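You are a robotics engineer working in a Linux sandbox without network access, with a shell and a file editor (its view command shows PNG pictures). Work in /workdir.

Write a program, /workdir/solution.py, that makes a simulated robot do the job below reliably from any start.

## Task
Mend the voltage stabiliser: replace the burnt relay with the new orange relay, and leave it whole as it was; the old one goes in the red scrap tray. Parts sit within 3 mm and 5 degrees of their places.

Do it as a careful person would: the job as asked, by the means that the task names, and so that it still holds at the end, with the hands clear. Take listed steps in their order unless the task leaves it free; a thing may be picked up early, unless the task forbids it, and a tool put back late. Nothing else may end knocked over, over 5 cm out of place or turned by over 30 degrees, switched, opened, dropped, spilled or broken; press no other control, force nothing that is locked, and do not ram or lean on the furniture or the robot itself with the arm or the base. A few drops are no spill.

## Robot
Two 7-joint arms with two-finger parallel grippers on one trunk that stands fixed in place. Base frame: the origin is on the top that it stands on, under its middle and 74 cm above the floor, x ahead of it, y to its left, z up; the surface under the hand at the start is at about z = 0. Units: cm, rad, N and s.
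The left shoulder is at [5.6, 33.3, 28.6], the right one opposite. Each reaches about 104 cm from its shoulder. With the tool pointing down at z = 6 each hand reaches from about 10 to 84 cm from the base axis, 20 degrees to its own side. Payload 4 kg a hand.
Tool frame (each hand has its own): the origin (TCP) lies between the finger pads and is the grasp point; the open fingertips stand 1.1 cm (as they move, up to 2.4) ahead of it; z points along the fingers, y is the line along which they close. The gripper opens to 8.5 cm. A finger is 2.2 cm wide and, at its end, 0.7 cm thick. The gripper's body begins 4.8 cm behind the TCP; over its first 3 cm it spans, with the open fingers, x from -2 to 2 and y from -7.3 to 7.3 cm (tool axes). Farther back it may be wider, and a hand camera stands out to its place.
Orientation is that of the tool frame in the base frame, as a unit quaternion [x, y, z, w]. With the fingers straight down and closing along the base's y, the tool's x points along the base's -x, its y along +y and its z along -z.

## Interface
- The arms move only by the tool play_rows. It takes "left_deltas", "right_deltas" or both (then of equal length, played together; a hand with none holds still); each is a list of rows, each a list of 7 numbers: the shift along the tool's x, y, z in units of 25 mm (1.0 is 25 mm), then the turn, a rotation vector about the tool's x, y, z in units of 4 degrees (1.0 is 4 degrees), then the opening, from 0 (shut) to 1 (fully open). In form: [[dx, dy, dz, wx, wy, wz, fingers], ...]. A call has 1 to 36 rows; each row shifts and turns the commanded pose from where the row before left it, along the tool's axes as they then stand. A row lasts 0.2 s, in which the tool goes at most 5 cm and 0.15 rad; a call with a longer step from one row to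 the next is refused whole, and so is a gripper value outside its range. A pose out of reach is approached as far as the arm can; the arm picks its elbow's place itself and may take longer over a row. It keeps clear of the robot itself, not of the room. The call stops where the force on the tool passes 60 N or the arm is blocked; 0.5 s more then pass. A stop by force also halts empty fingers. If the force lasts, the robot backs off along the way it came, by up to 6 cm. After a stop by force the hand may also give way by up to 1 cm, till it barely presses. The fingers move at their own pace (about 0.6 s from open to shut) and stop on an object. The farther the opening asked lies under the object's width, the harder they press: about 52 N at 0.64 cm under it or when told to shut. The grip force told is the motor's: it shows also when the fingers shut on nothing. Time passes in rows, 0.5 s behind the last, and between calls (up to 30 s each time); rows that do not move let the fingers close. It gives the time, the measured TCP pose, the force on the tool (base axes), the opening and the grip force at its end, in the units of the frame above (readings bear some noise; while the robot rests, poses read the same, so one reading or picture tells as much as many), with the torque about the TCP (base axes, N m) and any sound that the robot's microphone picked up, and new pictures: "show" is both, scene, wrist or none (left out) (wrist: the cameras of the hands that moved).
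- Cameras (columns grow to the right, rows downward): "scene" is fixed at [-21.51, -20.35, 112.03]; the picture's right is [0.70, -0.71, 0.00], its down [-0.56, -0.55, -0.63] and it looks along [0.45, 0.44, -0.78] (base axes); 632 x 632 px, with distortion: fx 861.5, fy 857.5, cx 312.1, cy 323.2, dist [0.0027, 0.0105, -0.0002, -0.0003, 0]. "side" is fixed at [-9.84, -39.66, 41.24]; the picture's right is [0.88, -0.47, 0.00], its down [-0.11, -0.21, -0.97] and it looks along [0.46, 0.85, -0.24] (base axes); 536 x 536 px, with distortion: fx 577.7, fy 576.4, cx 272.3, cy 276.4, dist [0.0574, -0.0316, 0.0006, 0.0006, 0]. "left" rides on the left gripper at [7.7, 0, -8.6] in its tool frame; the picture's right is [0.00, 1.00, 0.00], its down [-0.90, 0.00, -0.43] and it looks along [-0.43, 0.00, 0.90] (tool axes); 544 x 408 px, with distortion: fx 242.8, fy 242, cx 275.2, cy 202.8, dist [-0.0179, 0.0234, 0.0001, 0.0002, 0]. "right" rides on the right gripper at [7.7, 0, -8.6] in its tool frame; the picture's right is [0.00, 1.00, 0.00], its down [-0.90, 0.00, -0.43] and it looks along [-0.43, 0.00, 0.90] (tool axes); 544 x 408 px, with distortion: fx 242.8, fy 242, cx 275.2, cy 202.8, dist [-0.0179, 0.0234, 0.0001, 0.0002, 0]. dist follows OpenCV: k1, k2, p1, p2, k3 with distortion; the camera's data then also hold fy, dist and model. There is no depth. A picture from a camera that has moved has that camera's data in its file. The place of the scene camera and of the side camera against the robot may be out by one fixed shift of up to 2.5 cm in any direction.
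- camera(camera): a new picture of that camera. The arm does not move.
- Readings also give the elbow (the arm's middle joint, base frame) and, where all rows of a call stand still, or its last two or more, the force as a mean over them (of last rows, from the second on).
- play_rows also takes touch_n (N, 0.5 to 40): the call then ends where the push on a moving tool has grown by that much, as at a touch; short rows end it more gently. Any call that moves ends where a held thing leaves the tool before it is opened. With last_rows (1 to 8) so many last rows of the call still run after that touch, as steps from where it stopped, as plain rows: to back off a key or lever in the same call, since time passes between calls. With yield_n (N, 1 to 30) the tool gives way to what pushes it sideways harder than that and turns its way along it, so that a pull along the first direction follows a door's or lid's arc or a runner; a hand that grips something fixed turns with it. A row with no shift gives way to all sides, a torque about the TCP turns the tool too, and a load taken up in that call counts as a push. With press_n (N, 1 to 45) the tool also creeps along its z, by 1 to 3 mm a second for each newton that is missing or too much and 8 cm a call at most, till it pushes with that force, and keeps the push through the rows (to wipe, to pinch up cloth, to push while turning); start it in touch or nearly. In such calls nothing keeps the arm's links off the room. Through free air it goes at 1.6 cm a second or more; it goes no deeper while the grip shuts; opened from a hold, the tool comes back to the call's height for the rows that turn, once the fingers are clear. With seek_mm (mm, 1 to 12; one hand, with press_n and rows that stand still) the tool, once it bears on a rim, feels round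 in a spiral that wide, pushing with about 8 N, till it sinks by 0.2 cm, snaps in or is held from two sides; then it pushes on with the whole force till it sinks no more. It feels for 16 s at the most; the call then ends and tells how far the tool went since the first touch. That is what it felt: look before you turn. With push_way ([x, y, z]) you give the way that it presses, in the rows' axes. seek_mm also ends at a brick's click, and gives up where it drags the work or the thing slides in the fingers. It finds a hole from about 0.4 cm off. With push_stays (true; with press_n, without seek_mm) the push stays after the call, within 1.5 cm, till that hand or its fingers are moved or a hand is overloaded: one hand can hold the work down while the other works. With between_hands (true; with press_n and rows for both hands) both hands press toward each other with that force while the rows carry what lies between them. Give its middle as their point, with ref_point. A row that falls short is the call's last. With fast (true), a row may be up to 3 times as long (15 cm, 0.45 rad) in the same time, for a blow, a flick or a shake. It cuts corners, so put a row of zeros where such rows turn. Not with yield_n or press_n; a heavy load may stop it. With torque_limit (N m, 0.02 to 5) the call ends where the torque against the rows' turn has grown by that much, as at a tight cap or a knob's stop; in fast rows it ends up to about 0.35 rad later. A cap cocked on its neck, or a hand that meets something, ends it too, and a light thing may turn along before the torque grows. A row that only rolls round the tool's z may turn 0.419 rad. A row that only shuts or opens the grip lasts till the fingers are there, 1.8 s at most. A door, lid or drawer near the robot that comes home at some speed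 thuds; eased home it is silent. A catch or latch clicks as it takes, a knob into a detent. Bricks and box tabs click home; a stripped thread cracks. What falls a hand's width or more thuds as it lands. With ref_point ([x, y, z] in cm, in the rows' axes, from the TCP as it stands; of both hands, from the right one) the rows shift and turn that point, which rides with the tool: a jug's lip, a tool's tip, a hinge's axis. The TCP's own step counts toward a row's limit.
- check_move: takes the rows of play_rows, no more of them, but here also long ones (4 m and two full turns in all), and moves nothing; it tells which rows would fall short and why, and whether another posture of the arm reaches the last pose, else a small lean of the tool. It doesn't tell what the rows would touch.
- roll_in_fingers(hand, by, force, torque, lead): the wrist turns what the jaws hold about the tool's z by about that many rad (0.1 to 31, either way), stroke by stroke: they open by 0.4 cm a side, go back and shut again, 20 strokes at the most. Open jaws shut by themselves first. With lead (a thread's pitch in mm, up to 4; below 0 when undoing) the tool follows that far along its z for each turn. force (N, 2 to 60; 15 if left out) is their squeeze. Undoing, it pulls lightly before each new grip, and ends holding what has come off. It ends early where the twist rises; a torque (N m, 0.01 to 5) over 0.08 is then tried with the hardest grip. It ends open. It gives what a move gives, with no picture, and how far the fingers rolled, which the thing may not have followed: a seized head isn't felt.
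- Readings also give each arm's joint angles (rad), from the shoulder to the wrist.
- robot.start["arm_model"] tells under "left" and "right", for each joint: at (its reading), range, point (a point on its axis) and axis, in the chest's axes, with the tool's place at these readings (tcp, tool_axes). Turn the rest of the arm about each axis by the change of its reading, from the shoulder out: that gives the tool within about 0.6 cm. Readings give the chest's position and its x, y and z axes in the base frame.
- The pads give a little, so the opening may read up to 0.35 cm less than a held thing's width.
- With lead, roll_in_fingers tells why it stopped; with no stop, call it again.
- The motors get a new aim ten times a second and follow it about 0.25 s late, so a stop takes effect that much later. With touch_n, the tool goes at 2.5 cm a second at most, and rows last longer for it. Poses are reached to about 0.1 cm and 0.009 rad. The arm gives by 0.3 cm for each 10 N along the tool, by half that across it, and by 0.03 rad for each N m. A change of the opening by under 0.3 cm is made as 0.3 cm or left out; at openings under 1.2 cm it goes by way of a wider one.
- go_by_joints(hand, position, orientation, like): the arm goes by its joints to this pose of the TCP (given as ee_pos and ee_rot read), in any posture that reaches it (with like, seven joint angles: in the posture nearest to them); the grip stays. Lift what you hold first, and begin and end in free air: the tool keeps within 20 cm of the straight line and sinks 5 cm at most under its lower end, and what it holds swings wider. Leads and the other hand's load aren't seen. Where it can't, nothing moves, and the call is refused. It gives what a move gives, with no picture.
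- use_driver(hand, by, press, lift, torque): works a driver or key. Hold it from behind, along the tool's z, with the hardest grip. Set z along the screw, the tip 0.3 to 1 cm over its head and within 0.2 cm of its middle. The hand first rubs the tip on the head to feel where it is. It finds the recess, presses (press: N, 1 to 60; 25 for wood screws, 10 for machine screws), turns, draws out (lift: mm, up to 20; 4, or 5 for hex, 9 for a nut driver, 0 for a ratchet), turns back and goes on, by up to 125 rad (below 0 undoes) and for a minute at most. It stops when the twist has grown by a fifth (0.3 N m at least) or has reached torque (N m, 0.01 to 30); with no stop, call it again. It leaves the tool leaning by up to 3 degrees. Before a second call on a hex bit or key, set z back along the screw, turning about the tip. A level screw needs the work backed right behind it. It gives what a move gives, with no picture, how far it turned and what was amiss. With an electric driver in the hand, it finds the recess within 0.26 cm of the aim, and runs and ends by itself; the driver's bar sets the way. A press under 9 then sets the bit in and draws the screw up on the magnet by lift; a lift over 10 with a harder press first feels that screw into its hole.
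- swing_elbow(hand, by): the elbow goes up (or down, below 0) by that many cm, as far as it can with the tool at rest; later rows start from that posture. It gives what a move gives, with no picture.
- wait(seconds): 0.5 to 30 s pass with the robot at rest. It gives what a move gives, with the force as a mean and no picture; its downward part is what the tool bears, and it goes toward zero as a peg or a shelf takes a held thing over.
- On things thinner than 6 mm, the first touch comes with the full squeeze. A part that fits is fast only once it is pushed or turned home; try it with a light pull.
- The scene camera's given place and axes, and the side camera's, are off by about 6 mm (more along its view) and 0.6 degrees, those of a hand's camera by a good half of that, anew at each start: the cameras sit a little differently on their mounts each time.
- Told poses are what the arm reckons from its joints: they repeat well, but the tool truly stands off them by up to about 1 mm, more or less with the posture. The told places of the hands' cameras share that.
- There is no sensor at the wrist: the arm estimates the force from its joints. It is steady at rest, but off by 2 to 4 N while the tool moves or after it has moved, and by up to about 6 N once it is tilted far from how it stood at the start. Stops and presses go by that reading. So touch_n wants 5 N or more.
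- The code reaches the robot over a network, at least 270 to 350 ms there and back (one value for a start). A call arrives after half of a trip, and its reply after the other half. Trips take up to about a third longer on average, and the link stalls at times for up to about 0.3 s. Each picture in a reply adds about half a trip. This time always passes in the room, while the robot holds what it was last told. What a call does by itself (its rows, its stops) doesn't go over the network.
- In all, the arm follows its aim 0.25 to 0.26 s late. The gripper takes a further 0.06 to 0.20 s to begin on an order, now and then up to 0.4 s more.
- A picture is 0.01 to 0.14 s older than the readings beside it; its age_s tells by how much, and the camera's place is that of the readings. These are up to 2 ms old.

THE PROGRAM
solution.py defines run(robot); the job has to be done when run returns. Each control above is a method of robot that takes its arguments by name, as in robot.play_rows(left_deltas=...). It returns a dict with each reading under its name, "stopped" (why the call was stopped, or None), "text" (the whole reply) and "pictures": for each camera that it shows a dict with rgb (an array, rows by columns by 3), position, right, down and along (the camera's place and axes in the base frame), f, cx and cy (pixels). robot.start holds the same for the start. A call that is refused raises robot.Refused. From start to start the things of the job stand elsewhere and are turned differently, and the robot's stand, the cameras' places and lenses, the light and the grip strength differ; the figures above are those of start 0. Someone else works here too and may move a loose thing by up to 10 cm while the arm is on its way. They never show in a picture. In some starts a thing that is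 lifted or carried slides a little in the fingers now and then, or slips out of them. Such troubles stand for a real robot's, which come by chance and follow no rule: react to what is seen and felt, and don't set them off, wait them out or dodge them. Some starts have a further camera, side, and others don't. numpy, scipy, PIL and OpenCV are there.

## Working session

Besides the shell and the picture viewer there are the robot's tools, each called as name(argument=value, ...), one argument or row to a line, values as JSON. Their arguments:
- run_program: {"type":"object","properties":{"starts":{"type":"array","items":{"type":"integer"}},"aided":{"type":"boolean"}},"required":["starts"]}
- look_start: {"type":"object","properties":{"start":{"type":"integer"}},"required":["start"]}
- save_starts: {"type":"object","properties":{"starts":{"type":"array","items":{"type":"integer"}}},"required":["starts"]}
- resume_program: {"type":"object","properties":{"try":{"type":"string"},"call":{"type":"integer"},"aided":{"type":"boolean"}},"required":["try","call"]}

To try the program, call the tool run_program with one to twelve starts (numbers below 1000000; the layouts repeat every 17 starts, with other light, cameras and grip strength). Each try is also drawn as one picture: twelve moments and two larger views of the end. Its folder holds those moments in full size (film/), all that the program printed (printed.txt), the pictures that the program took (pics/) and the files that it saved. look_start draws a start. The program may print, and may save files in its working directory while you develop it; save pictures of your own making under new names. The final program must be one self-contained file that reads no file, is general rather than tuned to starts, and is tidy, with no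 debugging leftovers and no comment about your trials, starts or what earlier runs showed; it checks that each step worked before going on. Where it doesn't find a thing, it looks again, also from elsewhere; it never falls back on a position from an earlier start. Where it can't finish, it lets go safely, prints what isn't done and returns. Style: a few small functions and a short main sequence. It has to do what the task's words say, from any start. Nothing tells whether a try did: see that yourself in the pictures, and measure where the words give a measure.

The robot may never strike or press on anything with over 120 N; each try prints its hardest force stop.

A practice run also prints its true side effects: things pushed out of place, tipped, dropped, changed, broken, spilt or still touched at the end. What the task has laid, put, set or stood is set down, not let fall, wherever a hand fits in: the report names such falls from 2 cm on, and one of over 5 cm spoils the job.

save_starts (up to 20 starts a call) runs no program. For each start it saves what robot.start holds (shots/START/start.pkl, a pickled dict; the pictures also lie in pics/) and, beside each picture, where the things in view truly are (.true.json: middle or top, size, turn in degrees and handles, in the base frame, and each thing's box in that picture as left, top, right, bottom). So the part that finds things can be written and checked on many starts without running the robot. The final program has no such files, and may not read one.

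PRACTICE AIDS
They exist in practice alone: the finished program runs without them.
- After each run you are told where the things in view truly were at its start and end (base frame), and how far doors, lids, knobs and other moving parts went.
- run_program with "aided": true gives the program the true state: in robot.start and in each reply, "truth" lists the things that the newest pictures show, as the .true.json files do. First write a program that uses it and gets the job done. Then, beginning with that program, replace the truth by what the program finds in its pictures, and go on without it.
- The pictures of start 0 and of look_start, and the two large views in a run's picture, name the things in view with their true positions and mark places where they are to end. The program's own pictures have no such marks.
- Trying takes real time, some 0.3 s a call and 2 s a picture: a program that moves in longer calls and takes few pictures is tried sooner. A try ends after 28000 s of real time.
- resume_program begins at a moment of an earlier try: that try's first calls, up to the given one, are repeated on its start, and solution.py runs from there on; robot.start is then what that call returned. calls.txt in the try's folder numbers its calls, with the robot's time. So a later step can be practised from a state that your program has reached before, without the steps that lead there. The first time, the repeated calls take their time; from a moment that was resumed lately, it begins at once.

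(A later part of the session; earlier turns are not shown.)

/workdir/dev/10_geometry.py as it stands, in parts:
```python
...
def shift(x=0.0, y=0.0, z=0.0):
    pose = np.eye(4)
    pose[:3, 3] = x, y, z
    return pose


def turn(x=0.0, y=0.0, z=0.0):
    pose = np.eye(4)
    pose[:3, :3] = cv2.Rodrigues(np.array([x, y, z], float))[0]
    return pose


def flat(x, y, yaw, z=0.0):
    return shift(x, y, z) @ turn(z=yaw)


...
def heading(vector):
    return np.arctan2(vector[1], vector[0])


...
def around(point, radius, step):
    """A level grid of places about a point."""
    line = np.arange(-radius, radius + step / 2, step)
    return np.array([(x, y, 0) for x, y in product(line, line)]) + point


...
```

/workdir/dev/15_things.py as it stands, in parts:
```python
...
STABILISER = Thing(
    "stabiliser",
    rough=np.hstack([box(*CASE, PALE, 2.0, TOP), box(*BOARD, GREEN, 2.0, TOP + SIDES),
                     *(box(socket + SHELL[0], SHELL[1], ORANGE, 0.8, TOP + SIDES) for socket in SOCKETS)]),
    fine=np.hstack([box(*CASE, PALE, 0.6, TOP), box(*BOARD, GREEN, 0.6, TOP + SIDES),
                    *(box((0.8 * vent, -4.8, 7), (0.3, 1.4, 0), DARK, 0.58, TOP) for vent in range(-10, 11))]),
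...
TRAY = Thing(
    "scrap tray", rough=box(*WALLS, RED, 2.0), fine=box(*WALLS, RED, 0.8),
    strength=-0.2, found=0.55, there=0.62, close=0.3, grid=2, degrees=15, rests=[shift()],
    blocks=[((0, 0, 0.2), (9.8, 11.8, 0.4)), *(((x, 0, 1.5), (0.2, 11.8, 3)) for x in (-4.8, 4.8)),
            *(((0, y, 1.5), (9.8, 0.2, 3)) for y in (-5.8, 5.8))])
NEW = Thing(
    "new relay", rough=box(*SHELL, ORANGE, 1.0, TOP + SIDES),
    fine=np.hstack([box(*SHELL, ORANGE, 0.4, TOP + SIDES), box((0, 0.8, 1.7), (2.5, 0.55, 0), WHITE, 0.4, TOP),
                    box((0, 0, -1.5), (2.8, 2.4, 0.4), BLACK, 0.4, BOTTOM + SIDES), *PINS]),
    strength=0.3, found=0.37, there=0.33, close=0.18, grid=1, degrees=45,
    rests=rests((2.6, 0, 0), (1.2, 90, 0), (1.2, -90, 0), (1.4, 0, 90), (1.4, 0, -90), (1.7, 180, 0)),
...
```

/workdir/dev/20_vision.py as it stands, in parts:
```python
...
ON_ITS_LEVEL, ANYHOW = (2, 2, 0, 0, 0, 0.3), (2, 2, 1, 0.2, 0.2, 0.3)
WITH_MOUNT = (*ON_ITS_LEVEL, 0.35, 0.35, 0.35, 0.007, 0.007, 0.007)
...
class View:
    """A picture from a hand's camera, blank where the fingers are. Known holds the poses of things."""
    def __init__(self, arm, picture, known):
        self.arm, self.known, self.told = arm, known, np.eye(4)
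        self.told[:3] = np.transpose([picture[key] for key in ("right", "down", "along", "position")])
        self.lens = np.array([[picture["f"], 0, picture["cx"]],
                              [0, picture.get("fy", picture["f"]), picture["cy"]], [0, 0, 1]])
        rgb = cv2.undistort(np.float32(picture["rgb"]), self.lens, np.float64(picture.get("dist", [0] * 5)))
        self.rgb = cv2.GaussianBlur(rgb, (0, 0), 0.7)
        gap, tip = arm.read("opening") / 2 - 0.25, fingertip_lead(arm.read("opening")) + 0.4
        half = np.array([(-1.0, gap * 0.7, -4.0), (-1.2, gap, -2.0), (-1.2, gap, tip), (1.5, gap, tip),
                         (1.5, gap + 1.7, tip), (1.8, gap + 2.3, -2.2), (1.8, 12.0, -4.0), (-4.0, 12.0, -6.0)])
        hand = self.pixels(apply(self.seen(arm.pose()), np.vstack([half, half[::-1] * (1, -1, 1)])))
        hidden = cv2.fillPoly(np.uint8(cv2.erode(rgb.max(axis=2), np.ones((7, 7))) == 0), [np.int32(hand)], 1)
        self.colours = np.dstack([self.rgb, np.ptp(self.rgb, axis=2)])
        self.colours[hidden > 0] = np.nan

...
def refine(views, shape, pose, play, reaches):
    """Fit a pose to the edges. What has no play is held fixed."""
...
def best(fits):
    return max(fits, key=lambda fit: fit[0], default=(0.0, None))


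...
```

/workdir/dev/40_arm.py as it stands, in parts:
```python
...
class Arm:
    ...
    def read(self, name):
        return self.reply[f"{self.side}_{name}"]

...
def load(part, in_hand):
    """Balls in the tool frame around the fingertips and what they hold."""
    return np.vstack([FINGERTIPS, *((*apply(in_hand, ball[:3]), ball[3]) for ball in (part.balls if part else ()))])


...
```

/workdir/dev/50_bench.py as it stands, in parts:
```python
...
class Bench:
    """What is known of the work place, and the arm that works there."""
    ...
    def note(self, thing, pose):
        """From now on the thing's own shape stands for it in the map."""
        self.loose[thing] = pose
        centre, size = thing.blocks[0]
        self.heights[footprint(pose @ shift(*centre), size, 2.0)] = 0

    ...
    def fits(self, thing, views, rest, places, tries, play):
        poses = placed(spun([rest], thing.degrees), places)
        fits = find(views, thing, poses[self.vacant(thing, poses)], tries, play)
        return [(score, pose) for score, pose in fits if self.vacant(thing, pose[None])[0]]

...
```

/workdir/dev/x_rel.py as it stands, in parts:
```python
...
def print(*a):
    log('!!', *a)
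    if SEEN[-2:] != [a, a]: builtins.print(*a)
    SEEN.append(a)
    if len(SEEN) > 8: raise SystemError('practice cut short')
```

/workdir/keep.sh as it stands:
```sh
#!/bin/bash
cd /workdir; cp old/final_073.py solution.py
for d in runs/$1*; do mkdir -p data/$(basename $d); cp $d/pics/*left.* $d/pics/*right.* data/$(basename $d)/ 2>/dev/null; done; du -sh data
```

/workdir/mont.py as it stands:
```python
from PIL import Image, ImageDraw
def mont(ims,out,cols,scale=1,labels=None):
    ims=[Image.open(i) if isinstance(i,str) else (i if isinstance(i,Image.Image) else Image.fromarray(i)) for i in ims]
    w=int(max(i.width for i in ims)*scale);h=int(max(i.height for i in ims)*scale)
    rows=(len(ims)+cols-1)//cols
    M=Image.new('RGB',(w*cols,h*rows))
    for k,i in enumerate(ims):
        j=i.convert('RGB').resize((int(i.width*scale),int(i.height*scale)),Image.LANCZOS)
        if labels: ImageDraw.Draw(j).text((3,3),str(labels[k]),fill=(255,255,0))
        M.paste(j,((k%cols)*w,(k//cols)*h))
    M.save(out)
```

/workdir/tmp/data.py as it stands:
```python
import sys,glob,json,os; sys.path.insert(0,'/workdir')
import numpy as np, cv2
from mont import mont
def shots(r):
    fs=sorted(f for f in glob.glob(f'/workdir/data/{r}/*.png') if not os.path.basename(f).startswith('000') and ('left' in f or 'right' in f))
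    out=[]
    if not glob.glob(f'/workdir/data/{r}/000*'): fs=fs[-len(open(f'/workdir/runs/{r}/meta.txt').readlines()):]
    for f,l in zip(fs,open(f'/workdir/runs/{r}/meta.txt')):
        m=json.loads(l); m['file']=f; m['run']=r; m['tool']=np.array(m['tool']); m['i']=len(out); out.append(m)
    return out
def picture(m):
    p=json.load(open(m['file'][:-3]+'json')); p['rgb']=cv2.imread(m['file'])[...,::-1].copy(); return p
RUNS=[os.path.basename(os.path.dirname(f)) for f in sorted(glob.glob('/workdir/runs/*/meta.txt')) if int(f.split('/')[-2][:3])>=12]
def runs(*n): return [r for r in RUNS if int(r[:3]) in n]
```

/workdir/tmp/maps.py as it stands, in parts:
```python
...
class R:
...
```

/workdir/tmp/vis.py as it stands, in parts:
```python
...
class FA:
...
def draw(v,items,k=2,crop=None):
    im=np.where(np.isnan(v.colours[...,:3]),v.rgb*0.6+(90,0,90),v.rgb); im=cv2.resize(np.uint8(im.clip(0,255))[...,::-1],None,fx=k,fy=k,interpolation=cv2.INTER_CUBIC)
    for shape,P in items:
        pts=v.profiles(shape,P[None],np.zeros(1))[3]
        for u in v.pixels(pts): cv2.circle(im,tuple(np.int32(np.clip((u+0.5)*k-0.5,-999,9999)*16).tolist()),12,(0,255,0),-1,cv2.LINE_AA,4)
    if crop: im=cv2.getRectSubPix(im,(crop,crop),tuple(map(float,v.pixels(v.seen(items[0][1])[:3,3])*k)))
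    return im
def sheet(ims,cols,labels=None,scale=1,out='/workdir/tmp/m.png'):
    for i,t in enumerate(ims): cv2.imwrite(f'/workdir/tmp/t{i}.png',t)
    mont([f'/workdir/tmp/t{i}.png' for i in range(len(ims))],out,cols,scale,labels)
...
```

View /workdir/tmp/m.png

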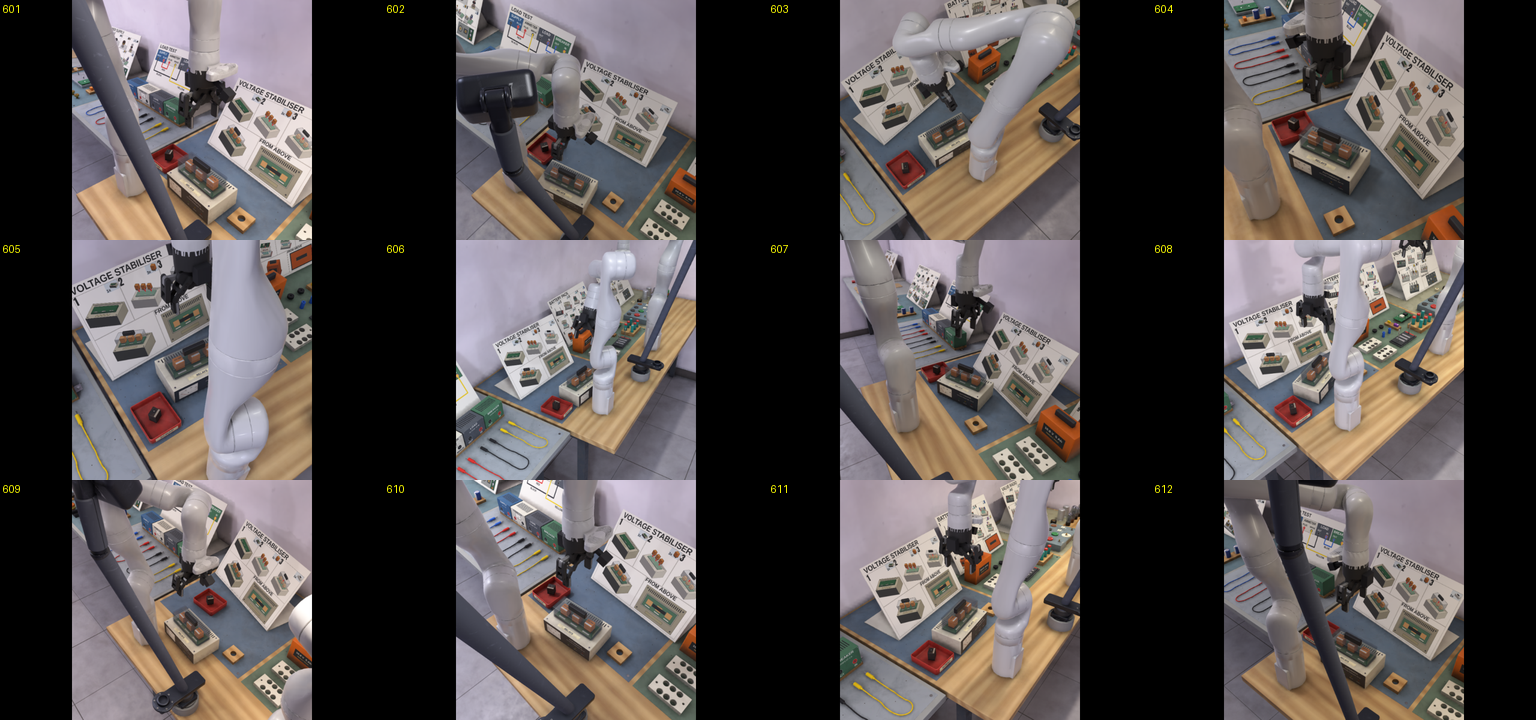

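run_program(
  starts=[504,613,614,615,616,617],
)

```text
start 504: the program ran to its end; ended at 348 s after 139 calls; force stops 0; side effects: none; picture: runs/074_start504/film.png
truly, at the start (base frame, cm): voltage stabiliser middle [20.0, 27.8, 3.9], turned -98.0 degrees; orange relay middle [20.7, 32.7, 9.1], turned 82.0 degrees; orange relay middle [19.2, 22.8, 9.1], turned 82.0 degrees; orange relay middle [32.4, 17.5, 1.2], turned -2.0 degrees; clear cover middle [20.0, 27.8, 10.8], turned -98.0 degrees; burnt relay middle [20.0, 27.8, 9.1], turned 82.0 degrees; red scrap tray top [23.3, 45.0, 0.4], turned 90.0 degrees; orange pack cover middle [41.3, -10.5, 6.6], turned -90.0 degrees; leaflet middle [49.3, 26.4, 13.3], turned -97.0 degrees; relay block middle [21.8, 9.0, 0.8], turned -90.0 degrees; cell holder middle [31.3, -10.5, 0.9], turned -90.0 degrees; yellow banana plug middle [35.7, 63.2, 0.6], turned 90.0 degrees; red scrap tray middle [23.3, 45.0, 1.5], turned -90.0 degrees; cell holder middle [21.8, -10.5, 0.9], turned -90.0 degrees; yellow banana plug middle [35.7, 68.4, 0.6], turned 90.0 degrees; yellow banana lead middle [23.4, 65.8, 0.3]
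truly, at the end (base frame, cm): voltage stabiliser middle [19.9, 27.7, 3.9], turned -99.0 degrees; orange relay middle [20.6, 32.7, 9.1], turned 81.0 degrees; orange relay middle [19.1, 22.8, 9.1], turned 81.0 degrees; orange relay middle [19.9, 27.7, 9.1], turned 81.0 degrees; clear cover middle [19.9, 27.7, 10.8], turned -99.0 degrees; burnt relay middle [23.5, 44.9, 2.6], turned 180.0 degrees; red scrap tray top [23.3, 45.0, 0.4], turned 90.0 degrees; relay block middle [21.8, 9.0, 0.8], turned -90.0 degrees; teal cell middle [26.6, -40.8, 3.8], turned -60.0 degrees; teal cell middle [26.6, -45.0, 3.8], turned 80.0 degrees; red scrap tray middle [23.3, 45.0, 1.5], turned -90.0 degrees; teal cell middle [26.6, -49.2, 3.8], turned 10.0 degrees; teal cell middle [22.0, -40.8, 3.8], turned 160.0 degrees; teal cell middle [22.0, -45.0, 3.8], turned 90.0 degrees; leaflet middle [49.3, 26.4, 13.3], turned -97.0 degrees; green contact board middle [36.0, -45.0, 2.1], turned -90.0 degrees
The stabiliser is mended.

start 613: the program ran to its end; ended at 397 s after 154 calls; force stops 0; side effects: none; picture: runs/074_start613/film.png
truly, at the start (base frame, cm): voltage stabiliser middle [36.0, 22.4, 3.9], turned -84.0 degrees; orange relay middle [35.5, 27.4, 9.1], turned 96.0 degrees; orange relay middle [36.6, 17.4, 9.1], turned 96.0 degrees; orange relay middle [22.7, 26.3, 1.2], turned 53.0 degrees; clear cover middle [36.0, 22.4, 10.8], turned -84.0 degrees; burnt relay middle [36.0, 22.4, 9.1], turned 96.0 degrees; red scrap tray top [28.3, 40.0, 0.4], turned 90.0 degrees; orange pack cover middle [46.3, -15.5, 6.6], turned -90.0 degrees; relay block middle [26.8, 4.0, 0.8], turned -90.0 degrees; leaflet middle [55.2, 16.5, 13.3], turned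 -88.0 degrees; cell holder middle [36.3, -15.5, 0.9], turned -90.0 degrees; cell holder middle [26.8, -15.5, 0.9], turned -90.0 degrees; blue spacer middle [37.3, -27.5, 1.5], turned 90.0 degrees; black thumb nut middle [43.3, -27.5, 0.8], turned 90.0 degrees; yellow banana plug middle [40.7, 58.2, 0.6], turned 90.0 degrees; red scrap tray middle [28.3, 40.0, 1.5], turned -90.0 degrees
truly, at the end (base frame, cm): voltage stabiliser middle [35.9, 22.4, 3.9], turned -83.0 degrees; orange relay middle [35.3, 27.4, 9.1], turned 97.0 degrees; orange relay middle [36.5, 17.4, 9.1], turned 97.0 degrees; orange relay middle [35.9, 22.4, 9.1], turned 97.0 degrees; clear cover middle [35.9, 22.4, 10.8], turned -84.0 degrees; burnt relay middle [28.1, 39.9, 2.6], turned 60.0 degrees; red scrap tray top [28.3, 40.0, 0.4], turned 90.0 degrees; leaflet middle [55.2, 16.5, 13.3], turned -88.0 degrees; teal cell middle [31.6, -45.8, 3.8], turned -60.0 degrees; red scrap tray middle [28.3, 40.0, 1.5], turned -90.0 degrees; teal cell middle [27.0, -45.8, 3.8], turned 160.0 degrees; teal cell middle [31.6, -50.0, 3.8], turned 80.0 degrees; teal cell middle [27.0, -50.0, 3.8], turned 90.0 degrees; relay block middle [26.8, 4.0, 0.8], turned -90.0 degrees; teal cell middle [31.6, -54.2, 3.8], turned 10.0 degrees; blue spacer middle [37.3, -32.5, 1.5], turned 90.0 degrees
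The stabiliser is mended.

start 614: the program ran to its end; ended at 1936 s after 748 calls; force stops 0; side effects: none; picture: runs/074_start614/film.png
truly, at the start (base frame, cm): voltage stabiliser middle [21.8, 20.2, 3.9], turned -96.0 degrees; orange relay middle [22.4, 25.2, 9.1], turned 84.0 degrees; orange relay middle [21.2, 15.3, 9.1], turned 84.0 degrees; orange relay middle [39.3, 32.8, 1.2], turned -31.0 degrees; clear cover middle [21.8, 20.2, 10.8], turned -96.0 degrees; burnt relay middle [21.8, 20.2, 9.1], turned 84.0 degrees; red scrap tray top [28.3, 40.0, 0.4], turned 90.0 degrees; relay block middle [26.8, 4.0, 0.8], turned -90.0 degrees; orange pack cover middle [46.3, -15.5, 6.6], turned -90.0 degrees; leaflet middle [58.4, 20.1, 13.3], turned -98.0 degrees; cell holder middle [36.3, -15.5, 0.9], turned -90.0 degrees; yellow banana plug middle [40.7, 58.2, 0.6], turned 90.0 degrees; yellow banana plug middle [40.7, 63.4, 0.6], turned 90.0 degrees; cell holder middle [26.8, -15.5, 0.9], turned -90.0 degrees; black banana plug middle [40.7, 70.2, 0.6], turned 90.0 degrees; yellow banana lead middle [28.5, 60.8, 0.3]
truly, at the end (base frame, cm): 
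Trouble: the new relay has left the fingers.
Trouble: the new relay was not found.
Trouble: the new relay did not go between the fingers.
Trouble: the new relay was not found.
Trouble: the new relay was not found.
Trouble: the new relay was not found.
Trouble: the new relay was not found.
Trouble: the new relay was not found.
Trouble: the new relay did not go between the fingers.
Trouble: the new relay was not found.
Trouble: the new relay was not found.
Trouble: the new relay has moved.
Trouble: the new relay is not properly between the fingers.
Trouble: the new relay was not found.
Trouble: the new relay was not found.
Trouble: the new relay was not found.
Trouble: the new relay was not found.
Trouble: the new relay was not found.
Trouble: the new relay was not found.
Trouble: the new relay is not where it was.
Not done: plug the new relay in.

start 615: the program ran to its end; ended at 380 s after 150 calls; force stops 0; side effects: none; picture: runs/074_start615/film.png
truly, at the start (base frame, cm): voltage stabiliser middle [19.4, 18.8, 3.9], turned -93.0 degrees; orange relay middle [19.7, 23.7, 9.1], turned 87.0 degrees; orange relay middle [19.2, 13.8, 9.1], turned 87.0 degrees; orange relay middle [26.3, -5.4, 1.2], turned 51.0 degrees; clear cover middle [19.4, 18.8, 10.8], turned -93.0 degrees; burnt relay middle [19.4, 18.8, 9.1], turned 87.0 degrees; red scrap tray top [23.3, 40.0, 0.4], turned 90.0 degrees; leaflet middle [51.2, 19.9, 13.3], turned -77.0 degrees; orange pack cover middle [41.3, -15.5, 6.6], turned -90.0 degrees; yellow banana plug middle [35.7, 58.2, 0.6], turned 90.0 degrees; relay block middle [21.8, 4.0, 0.8], turned -90.0 degrees; yellow banana plug middle [35.7, 63.4, 0.6], turned 90.0 degrees; yellow banana lead middle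 [23.4, 60.8, 0.3]; red scrap tray middle [23.3, 40.0, 1.5], turned -90.0 degrees; black banana plug middle [35.7, 70.2, 0.6], turned 90.0 degrees; cell holder middle [31.3, -15.5, 0.9], turned -90.0 degrees
truly, at the end (base frame, cm): voltage stabiliser middle [19.4, 18.8, 3.9], turned -93.0 degrees; orange relay middle [19.7, 23.7, 9.1], turned 87.0 degrees; orange relay middle [19.2, 13.8, 9.1], turned 87.0 degrees; orange relay middle [19.4, 18.8, 9.1], turned 87.0 degrees; clear cover middle [19.4, 18.8, 10.8], turned -93.0 degrees; burnt relay middle [23.1, 39.9, 2.6], turned -180.0 degrees; red scrap tray top [23.3, 40.0, 0.4], turned 90.0 degrees; relay block middle [21.8, 4.0, 0.8], turned -90.0 degrees; teal cell middle [26.6, -45.8, 3.8], turned -60.0 degrees; teal cell middle [26.6, -50.0, 3.8], turned 80.0 degrees; teal cell middle [22.0, -45.8, 3.8], turned 160.0 degrees; red scrap tray middle [23.3, 40.0, 1.5], turned -90.0 degrees; teal cell middle [22.0, -50.0, 3.8], turned 90.0 degrees; teal cell middle [26.6, -54.2, 3.8], turned 10.0 degrees; fuse block middle [34.8, -38.7, 0.7], turned -90.0 degrees; green contact board middle [36.0, -50.0, 2.1], turned -90.0 degrees
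The stabiliser is mended.

start 616: the program ran to its end; ended at 386 s after 152 calls; force stops 0; side effects: none; picture: runs/074_start616/film.png
truly, at the start (base frame, cm): voltage stabiliser middle [19.0, 20.6, 3.9], turned -94.0 degrees; orange relay middle [19.3, 25.6, 9.1], turned 86.0 degrees; orange relay middle [18.6, 15.7, 9.1], turned 86.0 degrees; orange relay middle [30.9, 13.6, 1.2], turned -143.0 degrees; clear cover middle [19.0, 20.6, 10.8], turned -94.0 degrees; burnt relay middle [19.0, 20.6, 9.1], turned 86.0 degrees; red scrap tray top [35.5, 25.5, 0.4], turned 59.0 degrees; orange pack cover middle [46.3, -15.5, 6.6], turned -90.0 degrees; relay block middle [26.8, 4.0, 0.8], turned -90.0 degrees; cell holder middle [36.3, -15.5, 0.9], turned -90.0 degrees; cell holder middle [26.8, -15.5, 0.9], turned -90.0 degrees; leaflet middle [59.4, 23.1, 13.3], turned -80.0 degrees; red scrap tray middle [35.5, 25.5, 1.5], turned -121.0 degrees; blue spacer middle [37.3, -27.5, 1.5], turned 90.0 degrees; black thumb nut middle [43.3, -27.5, 0.8], turned 90.0 degrees
truly, at the end (base frame, cm): voltage stabiliser middle [19.0, 20.6, 3.9], turned -94.0 degrees; orange relay middle [19.3, 25.6, 9.1], turned 86.0 degrees; orange relay middle [18.6, 15.7, 9.1], turned 86.0 degrees; orange relay middle [19.0, 20.6, 9.1], turned 86.0 degrees; clear cover middle [19.0, 20.6, 10.8], turned -94.0 degrees; burnt relay middle [35.7, 25.7, 2.6], turned 89.0 degrees; red scrap tray top [35.5, 25.5, 0.4], turned 59.0 degrees; red scrap tray middle [35.5, 25.5, 1.5], turned -121.0 degrees; relay block middle [26.8, 4.0, 0.8], turned -90.0 degrees; teal cell middle [31.6, -45.8, 3.8], turned -60.0 degrees; teal cell middle [27.0, -45.8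, 3.8], turned 160.0 degrees; teal cell middle [31.6, -50.0, 3.8], turned 80.0 degrees; teal cell middle [27.0, -50.0, 3.8], turned 90.0 degrees; teal cell middle [31.6, -54.2, 3.8], turned 10.0 degrees; blue spacer middle [37.3, -32.5, 1.5], turned 90.0 degrees; fuse block middle [39.8, -38.7, 0.7], turned -90.0 degrees
The stabiliser is mended.

start 617: the program ran to its end; ended at 828 s after 320 calls; force stops 0; side effects: none; picture: runs/074_start617/film.png
truly, at the start (base frame, cm): voltage stabiliser middle [20.5, 31.1, 3.9], turned -86.0 degrees; orange relay middle [20.2, 36.1, 9.1], turned 94.0 degrees; orange relay middle [20.9, 26.1, 9.1], turned 94.0 degrees; orange relay middle [16.2, 6.8, 1.2], turned -61.0 degrees; clear cover middle [20.5, 31.1, 10.8], turned -86.0 degrees; burnt relay middle [20.5, 31.1, 9.1], turned 94.0 degrees; red scrap tray top [28.3, 50.0, 0.4], turned 90.0 degrees; orange pack cover middle [46.3, -5.5, 6.6], turned -90.0 degrees; cell holder middle [36.3, -5.5, 0.9], turned -90.0 degrees; relay block middle [26.8, 14.0, 0.8], turned -90.0 degrees; cell holder middle [26.8, -5.5, 0.9], turned -90.0 degrees; leaflet middle [54.5, 28.0, 13.3], turned -102.0 degrees; blue spacer middle [37.3, -17.5, 1.5], turned 90.0 degrees; black thumb nut middle [43.3, -17.5, 0.8], turned 90.0 degrees; red scrap tray middle [28.3, 50.0, 1.5], turned -90.0 degrees; blue spacer middle [37.3, -22.5, 1.5], turned 90.0 degrees
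truly, at the end (base frame, cm): voltage stabiliser middle [20.5, 31.1, 3.9], turned -86.0 degrees; orange relay middle [20.2, 36.1, 9.1], turned 94.0 degrees; orange relay middle [20.9, 26.1, 9.1], turned 94.0 degrees; orange relay middle [20.5, 31.1, 9.1], turned 94.0 degrees; clear cover middle [20.5, 31.1, 10.8], turned -86.0 degrees; burnt relay middle [28.4, 50.1, 2.6], turned 120.0 degrees; red scrap tray top [28.3, 50.0, 0.4], turned 90.0 degrees; relay block middle [26.7, 14.0, 0.8], turned -88.0 degrees; teal cell middle [31.6, -40.0, 3.8], turned 80.0 degrees; teal cell middle [31.6, -44.2, 3.8], turned 10.0 degrees; teal cell middle [31.6, -35.8, 3.8], turned -60.0 degrees; teal cell middle [27.0, -40.0, 3.8], turned 90.0 degrees; teal cell middle [27.0, -35.8, 3.8], turned 160.0 degrees; red scrap tray middle [28.3, 50.0, 1.5], turned -90.0 degrees; cell block middle [29.3, -40.0, 1.2], turned -90.0 degrees; green contact board middle [41.0, -40.0, 2.1], turned -90.0 degrees
Trouble: the new relay is not where it was.
Trouble: the cover has left the fingers.
Trouble: the new relay did not go between the fingers.
Trouble: the new relay was not found.
Trouble: the new relay did not go between the fingers.
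The stabiliser is mended.
```

```bash
cd /workdir; ./keep.sh 074; ls data/074_start614/*.png | wc -l; grep -n "left the tool" runs/074_start614/calls.txt | cut -c1-200 | head; sed -n 105,140p runs/074_start614/calls.txt | cut -c1-170; ls data/074_start614/*left.png | xargs -n1 basename | cut -c1-3 | tr '\n' ' '
```

```text
908M	data
218
105 280.7 s play_rows
106 282.3 s play_rows
107 282.8 s check_move
108 287.8 s play_rows
109 288.1 s camera
110 288.8 s check_move
111 293.7 s play_rows
112 294.0 s camera
113 294.8 s check_move
114 299.7 s play_rows
115 300.0 s camera
116 302.3 s check_move
117 305.6 s play_rows
118 306.0 s camera
119 306.8 s check_move
120 313.4 s play_rows
121 313.8 s camera
122 317.3 s check_move
123 323.8 s play_rows
124 324.1 s camera
125 324.9 s check_move
126 331.5 s play_rows
127 331.8 s camera
128 335.2 s check_move
129 341.8 s play_rows
130 342.2 s camera
131 342.9 s check_move
132 349.4 s play_rows
133 349.8 s camera
134 353.7 s play_rows
135 355.3 s play_rows
136 356.3 s play_rows
137 356.9 s check_move
138 360.2 s play_rows
139 360.5 s camera
140 361.2 s check_move
000 005 007 010 012 015 020 024 029 037 041 045 049 053 067 074 077 091 094 098 101 108 115 120 123 135 139 142 145 149 152 156 159 163 169 172 176 179 182 186 189 192 196 199 208 211 215 218 221 224 228 231 234 241 244 247 250 254 257 260 263 267 272 274 276 278 281 285 288 292 296 300 303 309 313 316 319 322 325 329 332 335 341 344 348 351 354 357 360 364 367 372 374 376 378 380 384 387 390 393 397 401 404 412 415 419 422 425 428 431 434 437 444 447 450 453 456 459 462 466 470 475 477 479 481 484 487 491 494 498 501 504 508 511 517 520 523 526 530 533 536 540 543 546 549 556 559 563 566 569 572 575 578 581 587 590 594 597 600 603 606 609 612 617 619 621 625 628 632 635 638 642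 646 649 655 659 662 665 668 671 674 677 680 686 689 693 696 699 702 705 708 711 716 718 720 722 725 729 732 736 740 743 746 752 755 758 761 764 768 771 774 777 781 788 791 797 800 
```

View /workdir/runs/074_start614/film.png

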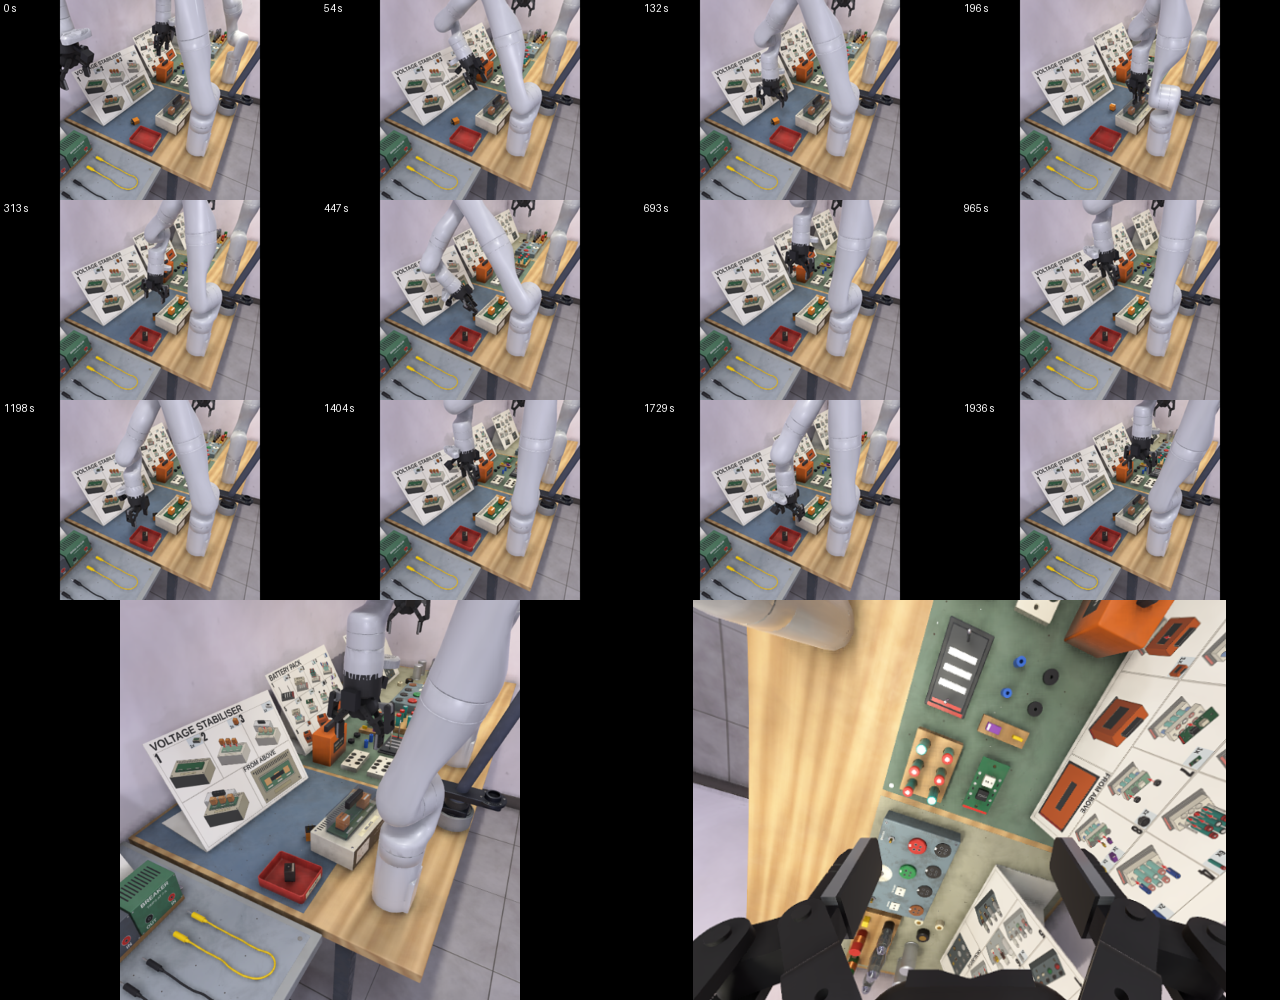

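```bash
cd /workdir; python - <<'E'
from mont import mont
ids=[139,142,145,149,152,156,159,163,169,172,176,179]
ids=[108,115,120,123,135]+ids[:7]
mont([f'data/074_start614/{i:03d}_left.png' for i in ids],'tmp/m.png',4,0.7,ids)
E
sed -n 85,106p runs/074_start614/calls.txt | tr '\n' ';'
```

```text
85 241.6 s camera;86 243.9 s play_rows;87 249.1 s play_rows;88 250.3 s play_rows;89 252.1 s play_rows;90 253.7 s play_rows;91 254.1 s camera;92 255.2 s check_move;93 260.3 s play_rows;94 262.3 s swing_elbow;95 262.7 s camera;96 265.3 s play_rows;97 268.7 s play_rows;98 269.0 s camera;99 271.1 s play_rows;100 273.8 s play_rows;101 275.0 s play_rows;102 275.5 s check_move;103 277.6 s play_rows;104 278.9 s play_rows;105 280.7 s play_rows;106 282.3 s play_rows;
```

View /workdir/tmp/m.png

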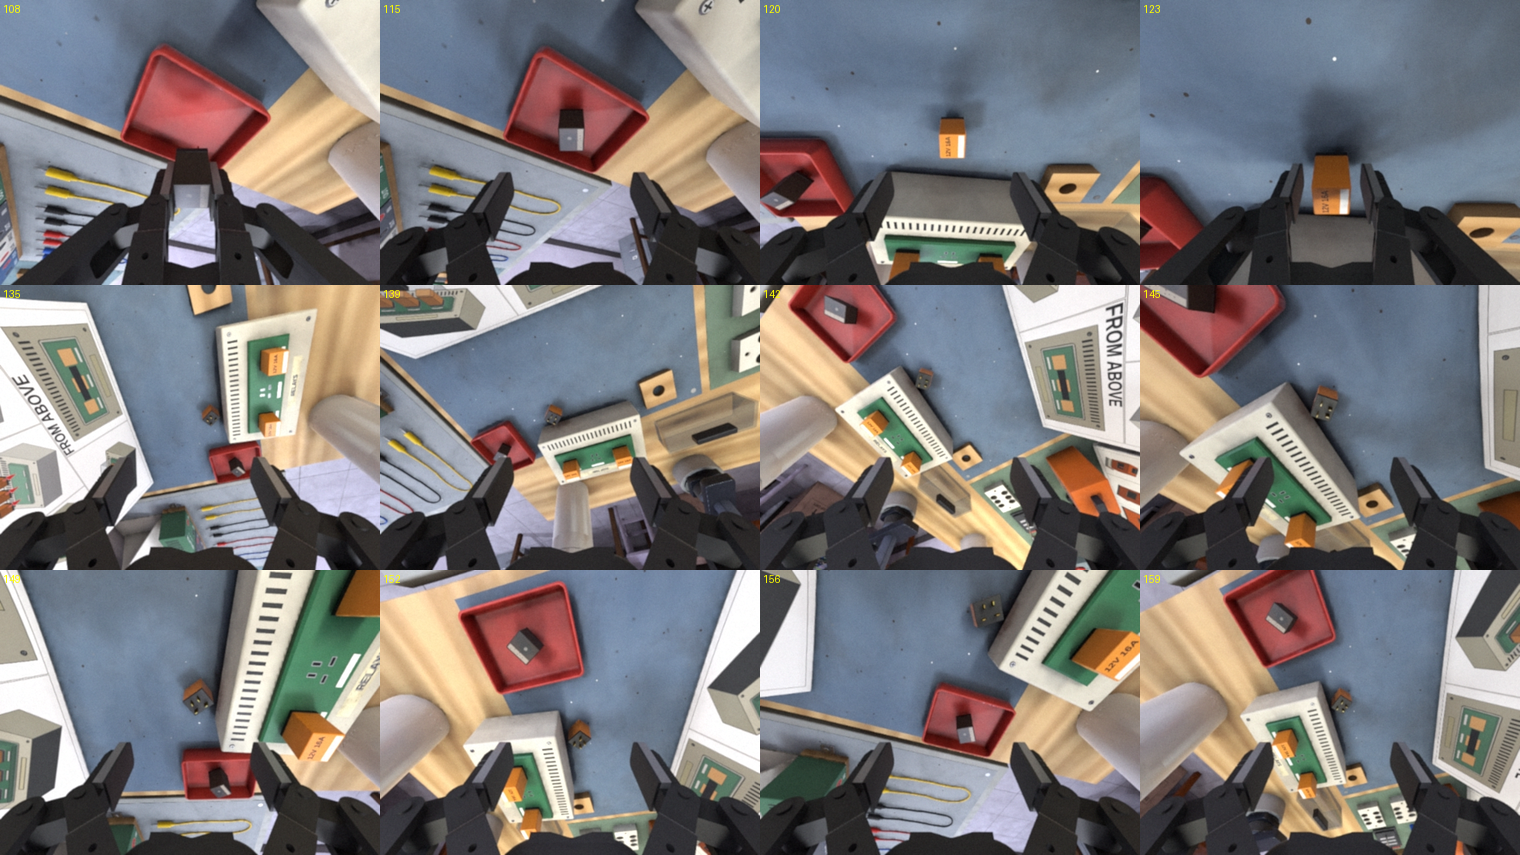

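```bash
cd /workdir/tmp; cat > f614.py <<'E'
from maps import *
from vis import draw
np.set_printoptions(precision=2,suppress=True,linewidth=200)
RUN='/workdir/data/074_start614/'
st=R.start
def told(p):
    T=np.eye(4); T[:3]=np.transpose([p[k] for k in("right","down","along","position")]); return T
T0=shift(*st['left_ee_pos'])@turn(*Rotation.from_quat(st['left_ee_rot']).as_rotvec())
MOUNT=inv(T0)@told(st['pictures']['left'])
A=FA()
CASEP=flat(21.8,20.2,np.radians(84)); TRAYP=flat(28.3,40,np.radians(90))
def V(i,known=None,op=8.5):
    m=dict(file=f'{RUN}{i:03d}_left.png',opening=op); p=picture(m); m['tool']=told(p)@inv(MOUNT); A.m=m
    return View(A,p,{STABILISER:CASEP,TRAY:TRAYP} if known is None else known)
IDS=[int(os.path.basename(f)[:3]) for f in sorted(glob.glob(RUN+'*left.png'))][1:]
b=Bench(R()); b.arm,b.idle_arm=b.idle_arm,b.arm; b.seated=set()
sv=[V(i,{}) for i in IDS[:5]]; cv=[V(i,{}) for i in IDS[5:7]]
P=refine(cv,STABILISER.rough,CASEP,WITH_MOUNT,(1.2,.6)); P=refine(sv+cv,STABILISER.fine,P,WITH_MOUNT,(.4,.4))
b.note(STABILISER,CASEP); b.note(TRAY,TRAYP)
if __name__=='__main__':
  ims=[]
  for ids in ((145,149),(152,156),(159,163)):
    views=[V(i) for i in ids]
    for k,rest in enumerate(NEW.rests):
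      for play in (ON_ITS_LEVEL,):
        F=b.fits(NEW,views,rest,around((32,26,0),4,1),8,play); sc,P=best(F)
        print(ids,k,round(sc,2),P[:3,3],np.degrees(heading(P[:,0])).round(), [(round(s,2),int(np.degrees(heading(p[:,0])))) for s,p in F] if k==5 else '')
        if k==5: ims+=[draw(v,[(NEW.fine,P)],6,400) for v in views]
  sheet(ims,3)
E
python f614.py | sed 's/np.float64//g'
```

```text
(145, 149) 0 0.2 [31.27 24.52  2.6 ] -159.0 
(145, 149) 1 0.35 [31.41 24.93  1.2 ] -139.0 
(145, 149) 2 0.36 [31.41 24.93  1.2 ] 41.0 
(145, 149) 3 0.35 [31.03 24.98  1.4 ] 23.0 
(145, 149) 4 0.31 [31.04 25.02  1.4 ] -159.0 
(145, 149) 5 0.44 [31.33 25.05  1.7 ] -145.0 [((0.36), 34), ((0.44), -145), ((0.37), 124), ((0.42), -50), ((0.36), 34), ((0.44), -145), ((0.16), 92), ((0.12), -89)]
(152, 156) 0 0.33 [31.46 25.75  2.6 ] 37.0 
(152, 156) 1 0.36 [31.82 24.93  1.2 ] -54.0 
(152, 156) 2 0.36 [31.82 24.94  1.2 ] 126.0 
(152, 156) 3 0.4 [31.7  25.17  1.4 ] -144.0 
(152, 156) 4 0.41 [31.7  25.17  1.4 ] 36.0 
(152, 156) 5 0.5 [31.34 24.96  1.7 ] -146.0 [((0.45), 36), ((0.5), -145), ((0.5), 120), ((0.46), -54), ((0.45), 36), ((0.5), -145), ((0.18), 92), ((0.15), -88)]
(159, 163) 0 0.25 [31.46 25.22  2.6 ] -55.0 
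(159, 163) 1 0.31 [31.45 24.91  1.2 ] -144.0 
(159, 163) 2 0.31 [31.52 24.86  1.2 ] 35.0 
(159, 163) 3 0.37 [31.5  24.89  1.4 ] 122.0 
(159, 163) 4 0.37 [31.47 24.88  1.4 ] -56.0 
(159, 163) 5 0.37 [31.24 24.91  1.7 ] -145.0 [((0.33), 34), ((0.37), -145), ((0.3), 125), ((0.32), -53), ((0.33), 35), ((0.37), -145), ((0.05), 92), ((0.01), -89)]
```

View /workdir/tmp/m.png

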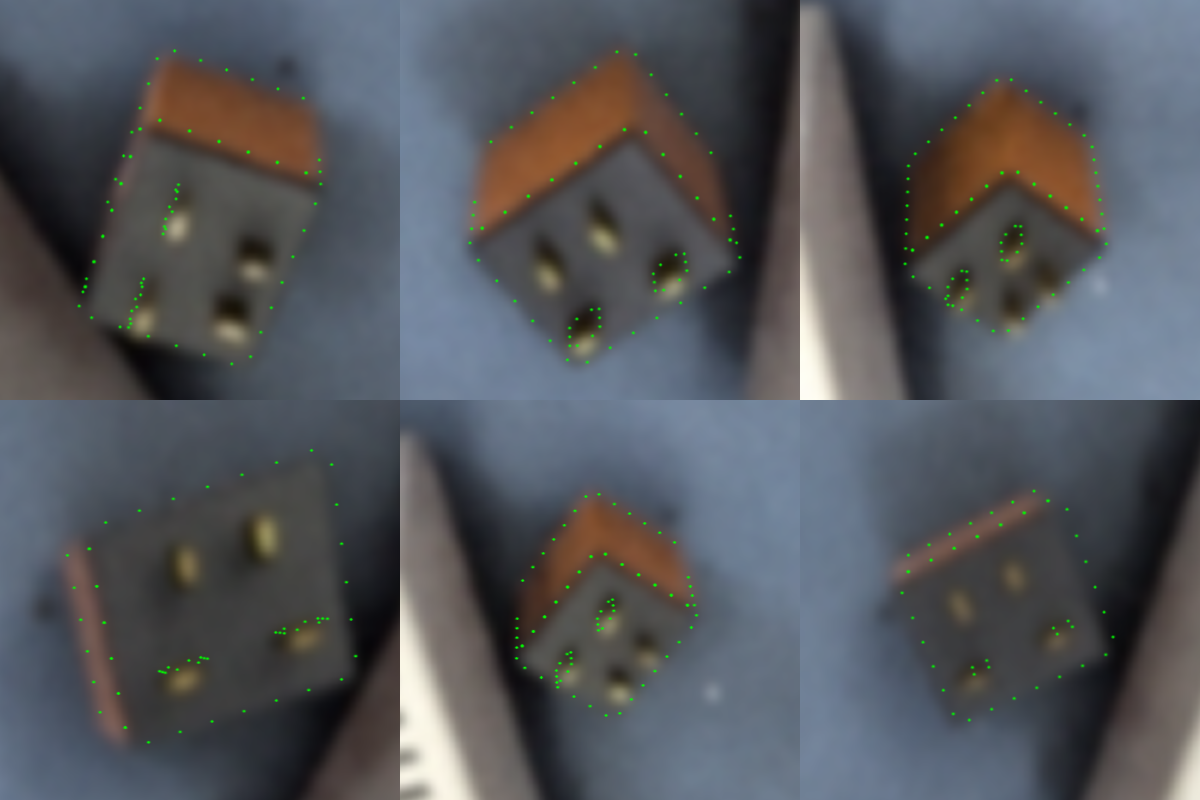

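```bash
cd /workdir/tmp; nproc; cat > ins.py <<'E'
from maps import *
from multiprocessing import Pool
import pickle
st=R.start
def told(p):
    T=np.eye(4); T[:3]=np.transpose([p[k] for k in("right","down","along","position")]); return T
T0=shift(*st['left_ee_pos'])@turn(*Rotation.from_quat(st['left_ee_rot']).as_rotvec())
MOUNT=inv(T0)@told(st['pictures']['left'])
LAY={601:(20,14.4,88,33.2,1,-55),602:(14.7,15.6,101,35.4,28.1,-99),603:(22.1,35.3,84,29.9,21.2,-10),604:(27.6,36.4,123,29.2,19.2,-16),605:(34.9,22.6,86,34.2,-.4,-86),606:(20,27.8,82,32.4,17.5,-2),607:(32.6,36,115,18.7,26.1,119),608:(28.6,27,108,.9,21.4,159),609:(18.6,20,88,12.5,-1.9,-81),610:(22.5,19.8,97,10.8,12.1,-31),611:(28.6,28.2,95,40.3,19.5,-108),612:(24.1,20.8,92,39,14,-97),613:(36,22.4,96,22.7,26.3,53),614:(21.8,20.2,84,39.3,32.8,-31),615:(19.4,18.8,87,26.3,-5.4,51),616:(19,20.6,86,30.9,13.6,-143),617:(20.5,31.1,94,16.2,6.8,-61)}
LAY={k%17:v for k,v in LAY.items()}
def tool(f): return told(json.load(open(f[:-3]+'json')))@inv(MOUNT)
def one(RUN):
    A=FA(); x,y,d,rx,ry,rd=LAY[int(RUN[-3:])%17]; C=flat(x,y,np.radians(d))
    fs=sorted(glob.glob(RUN+'/*left.png'))[1:]
    def M(f): return dict(file=f,opening=8.5,tool=tool(f),mount=A.mount_error,loose={'stabiliser':C})
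    def V(f): A.m=M(f); return View(A,picture(A.m),{})
    sv=[V(f) for f in fs[:5]]; cv=[V(f) for f in fs[5:7]]
    C=refine(cv,STABILISER.rough,C,WITH_MOUNT,(1.2,.6)); C=refine(sv+cv,STABILISER.fine,C,WITH_MOUNT,(.4,.4))
    out=[(RUN[-12:],[M(f) for f in fs[9:11]],(rx,ry,1.2),rd,90)]
    if RUN.endswith('074_start614'):
        for ids in ((145,149),(152,156),(159,163),(179,182),(186,189),(192,196)):
            out.append((f'614 {ids}',[M(f'{RUN}/{i}_left.png') for i in ids],(31.3,25,2.13),-145,180))
    return out
if __name__=='__main__':
    with Pool(2) as p: O=sum(p.map(one,sorted(glob.glob('/workdir/data/06[678]*')+glob.glob('/workdir/data/07[34]*'))),[])
    for r in runs(71,72):
        S=shots(r); L=open(f'/workdir/runs/{r}/log.txt').read()
        import re
        for m in re.finditer(r'inspect #(\d+) new relay \S+ \[.*err \[(.*)\]',L):
            i=int(m[1]); k=S[i]['known']['orange relay']
            if norm([float(x) for x in m[2].split()])<3 and i>12: O.append((f'{r} {i}',S[i-1:i+1],k['centre'],k['yaw'],k['tilt']))
    pickle.dump(O,open('ins.pkl','wb')); print(len(O))
E
time python ins.py
```

```text
2
127
real	0m15.599s
user	0m28.690s
sys	0m0.786s
```

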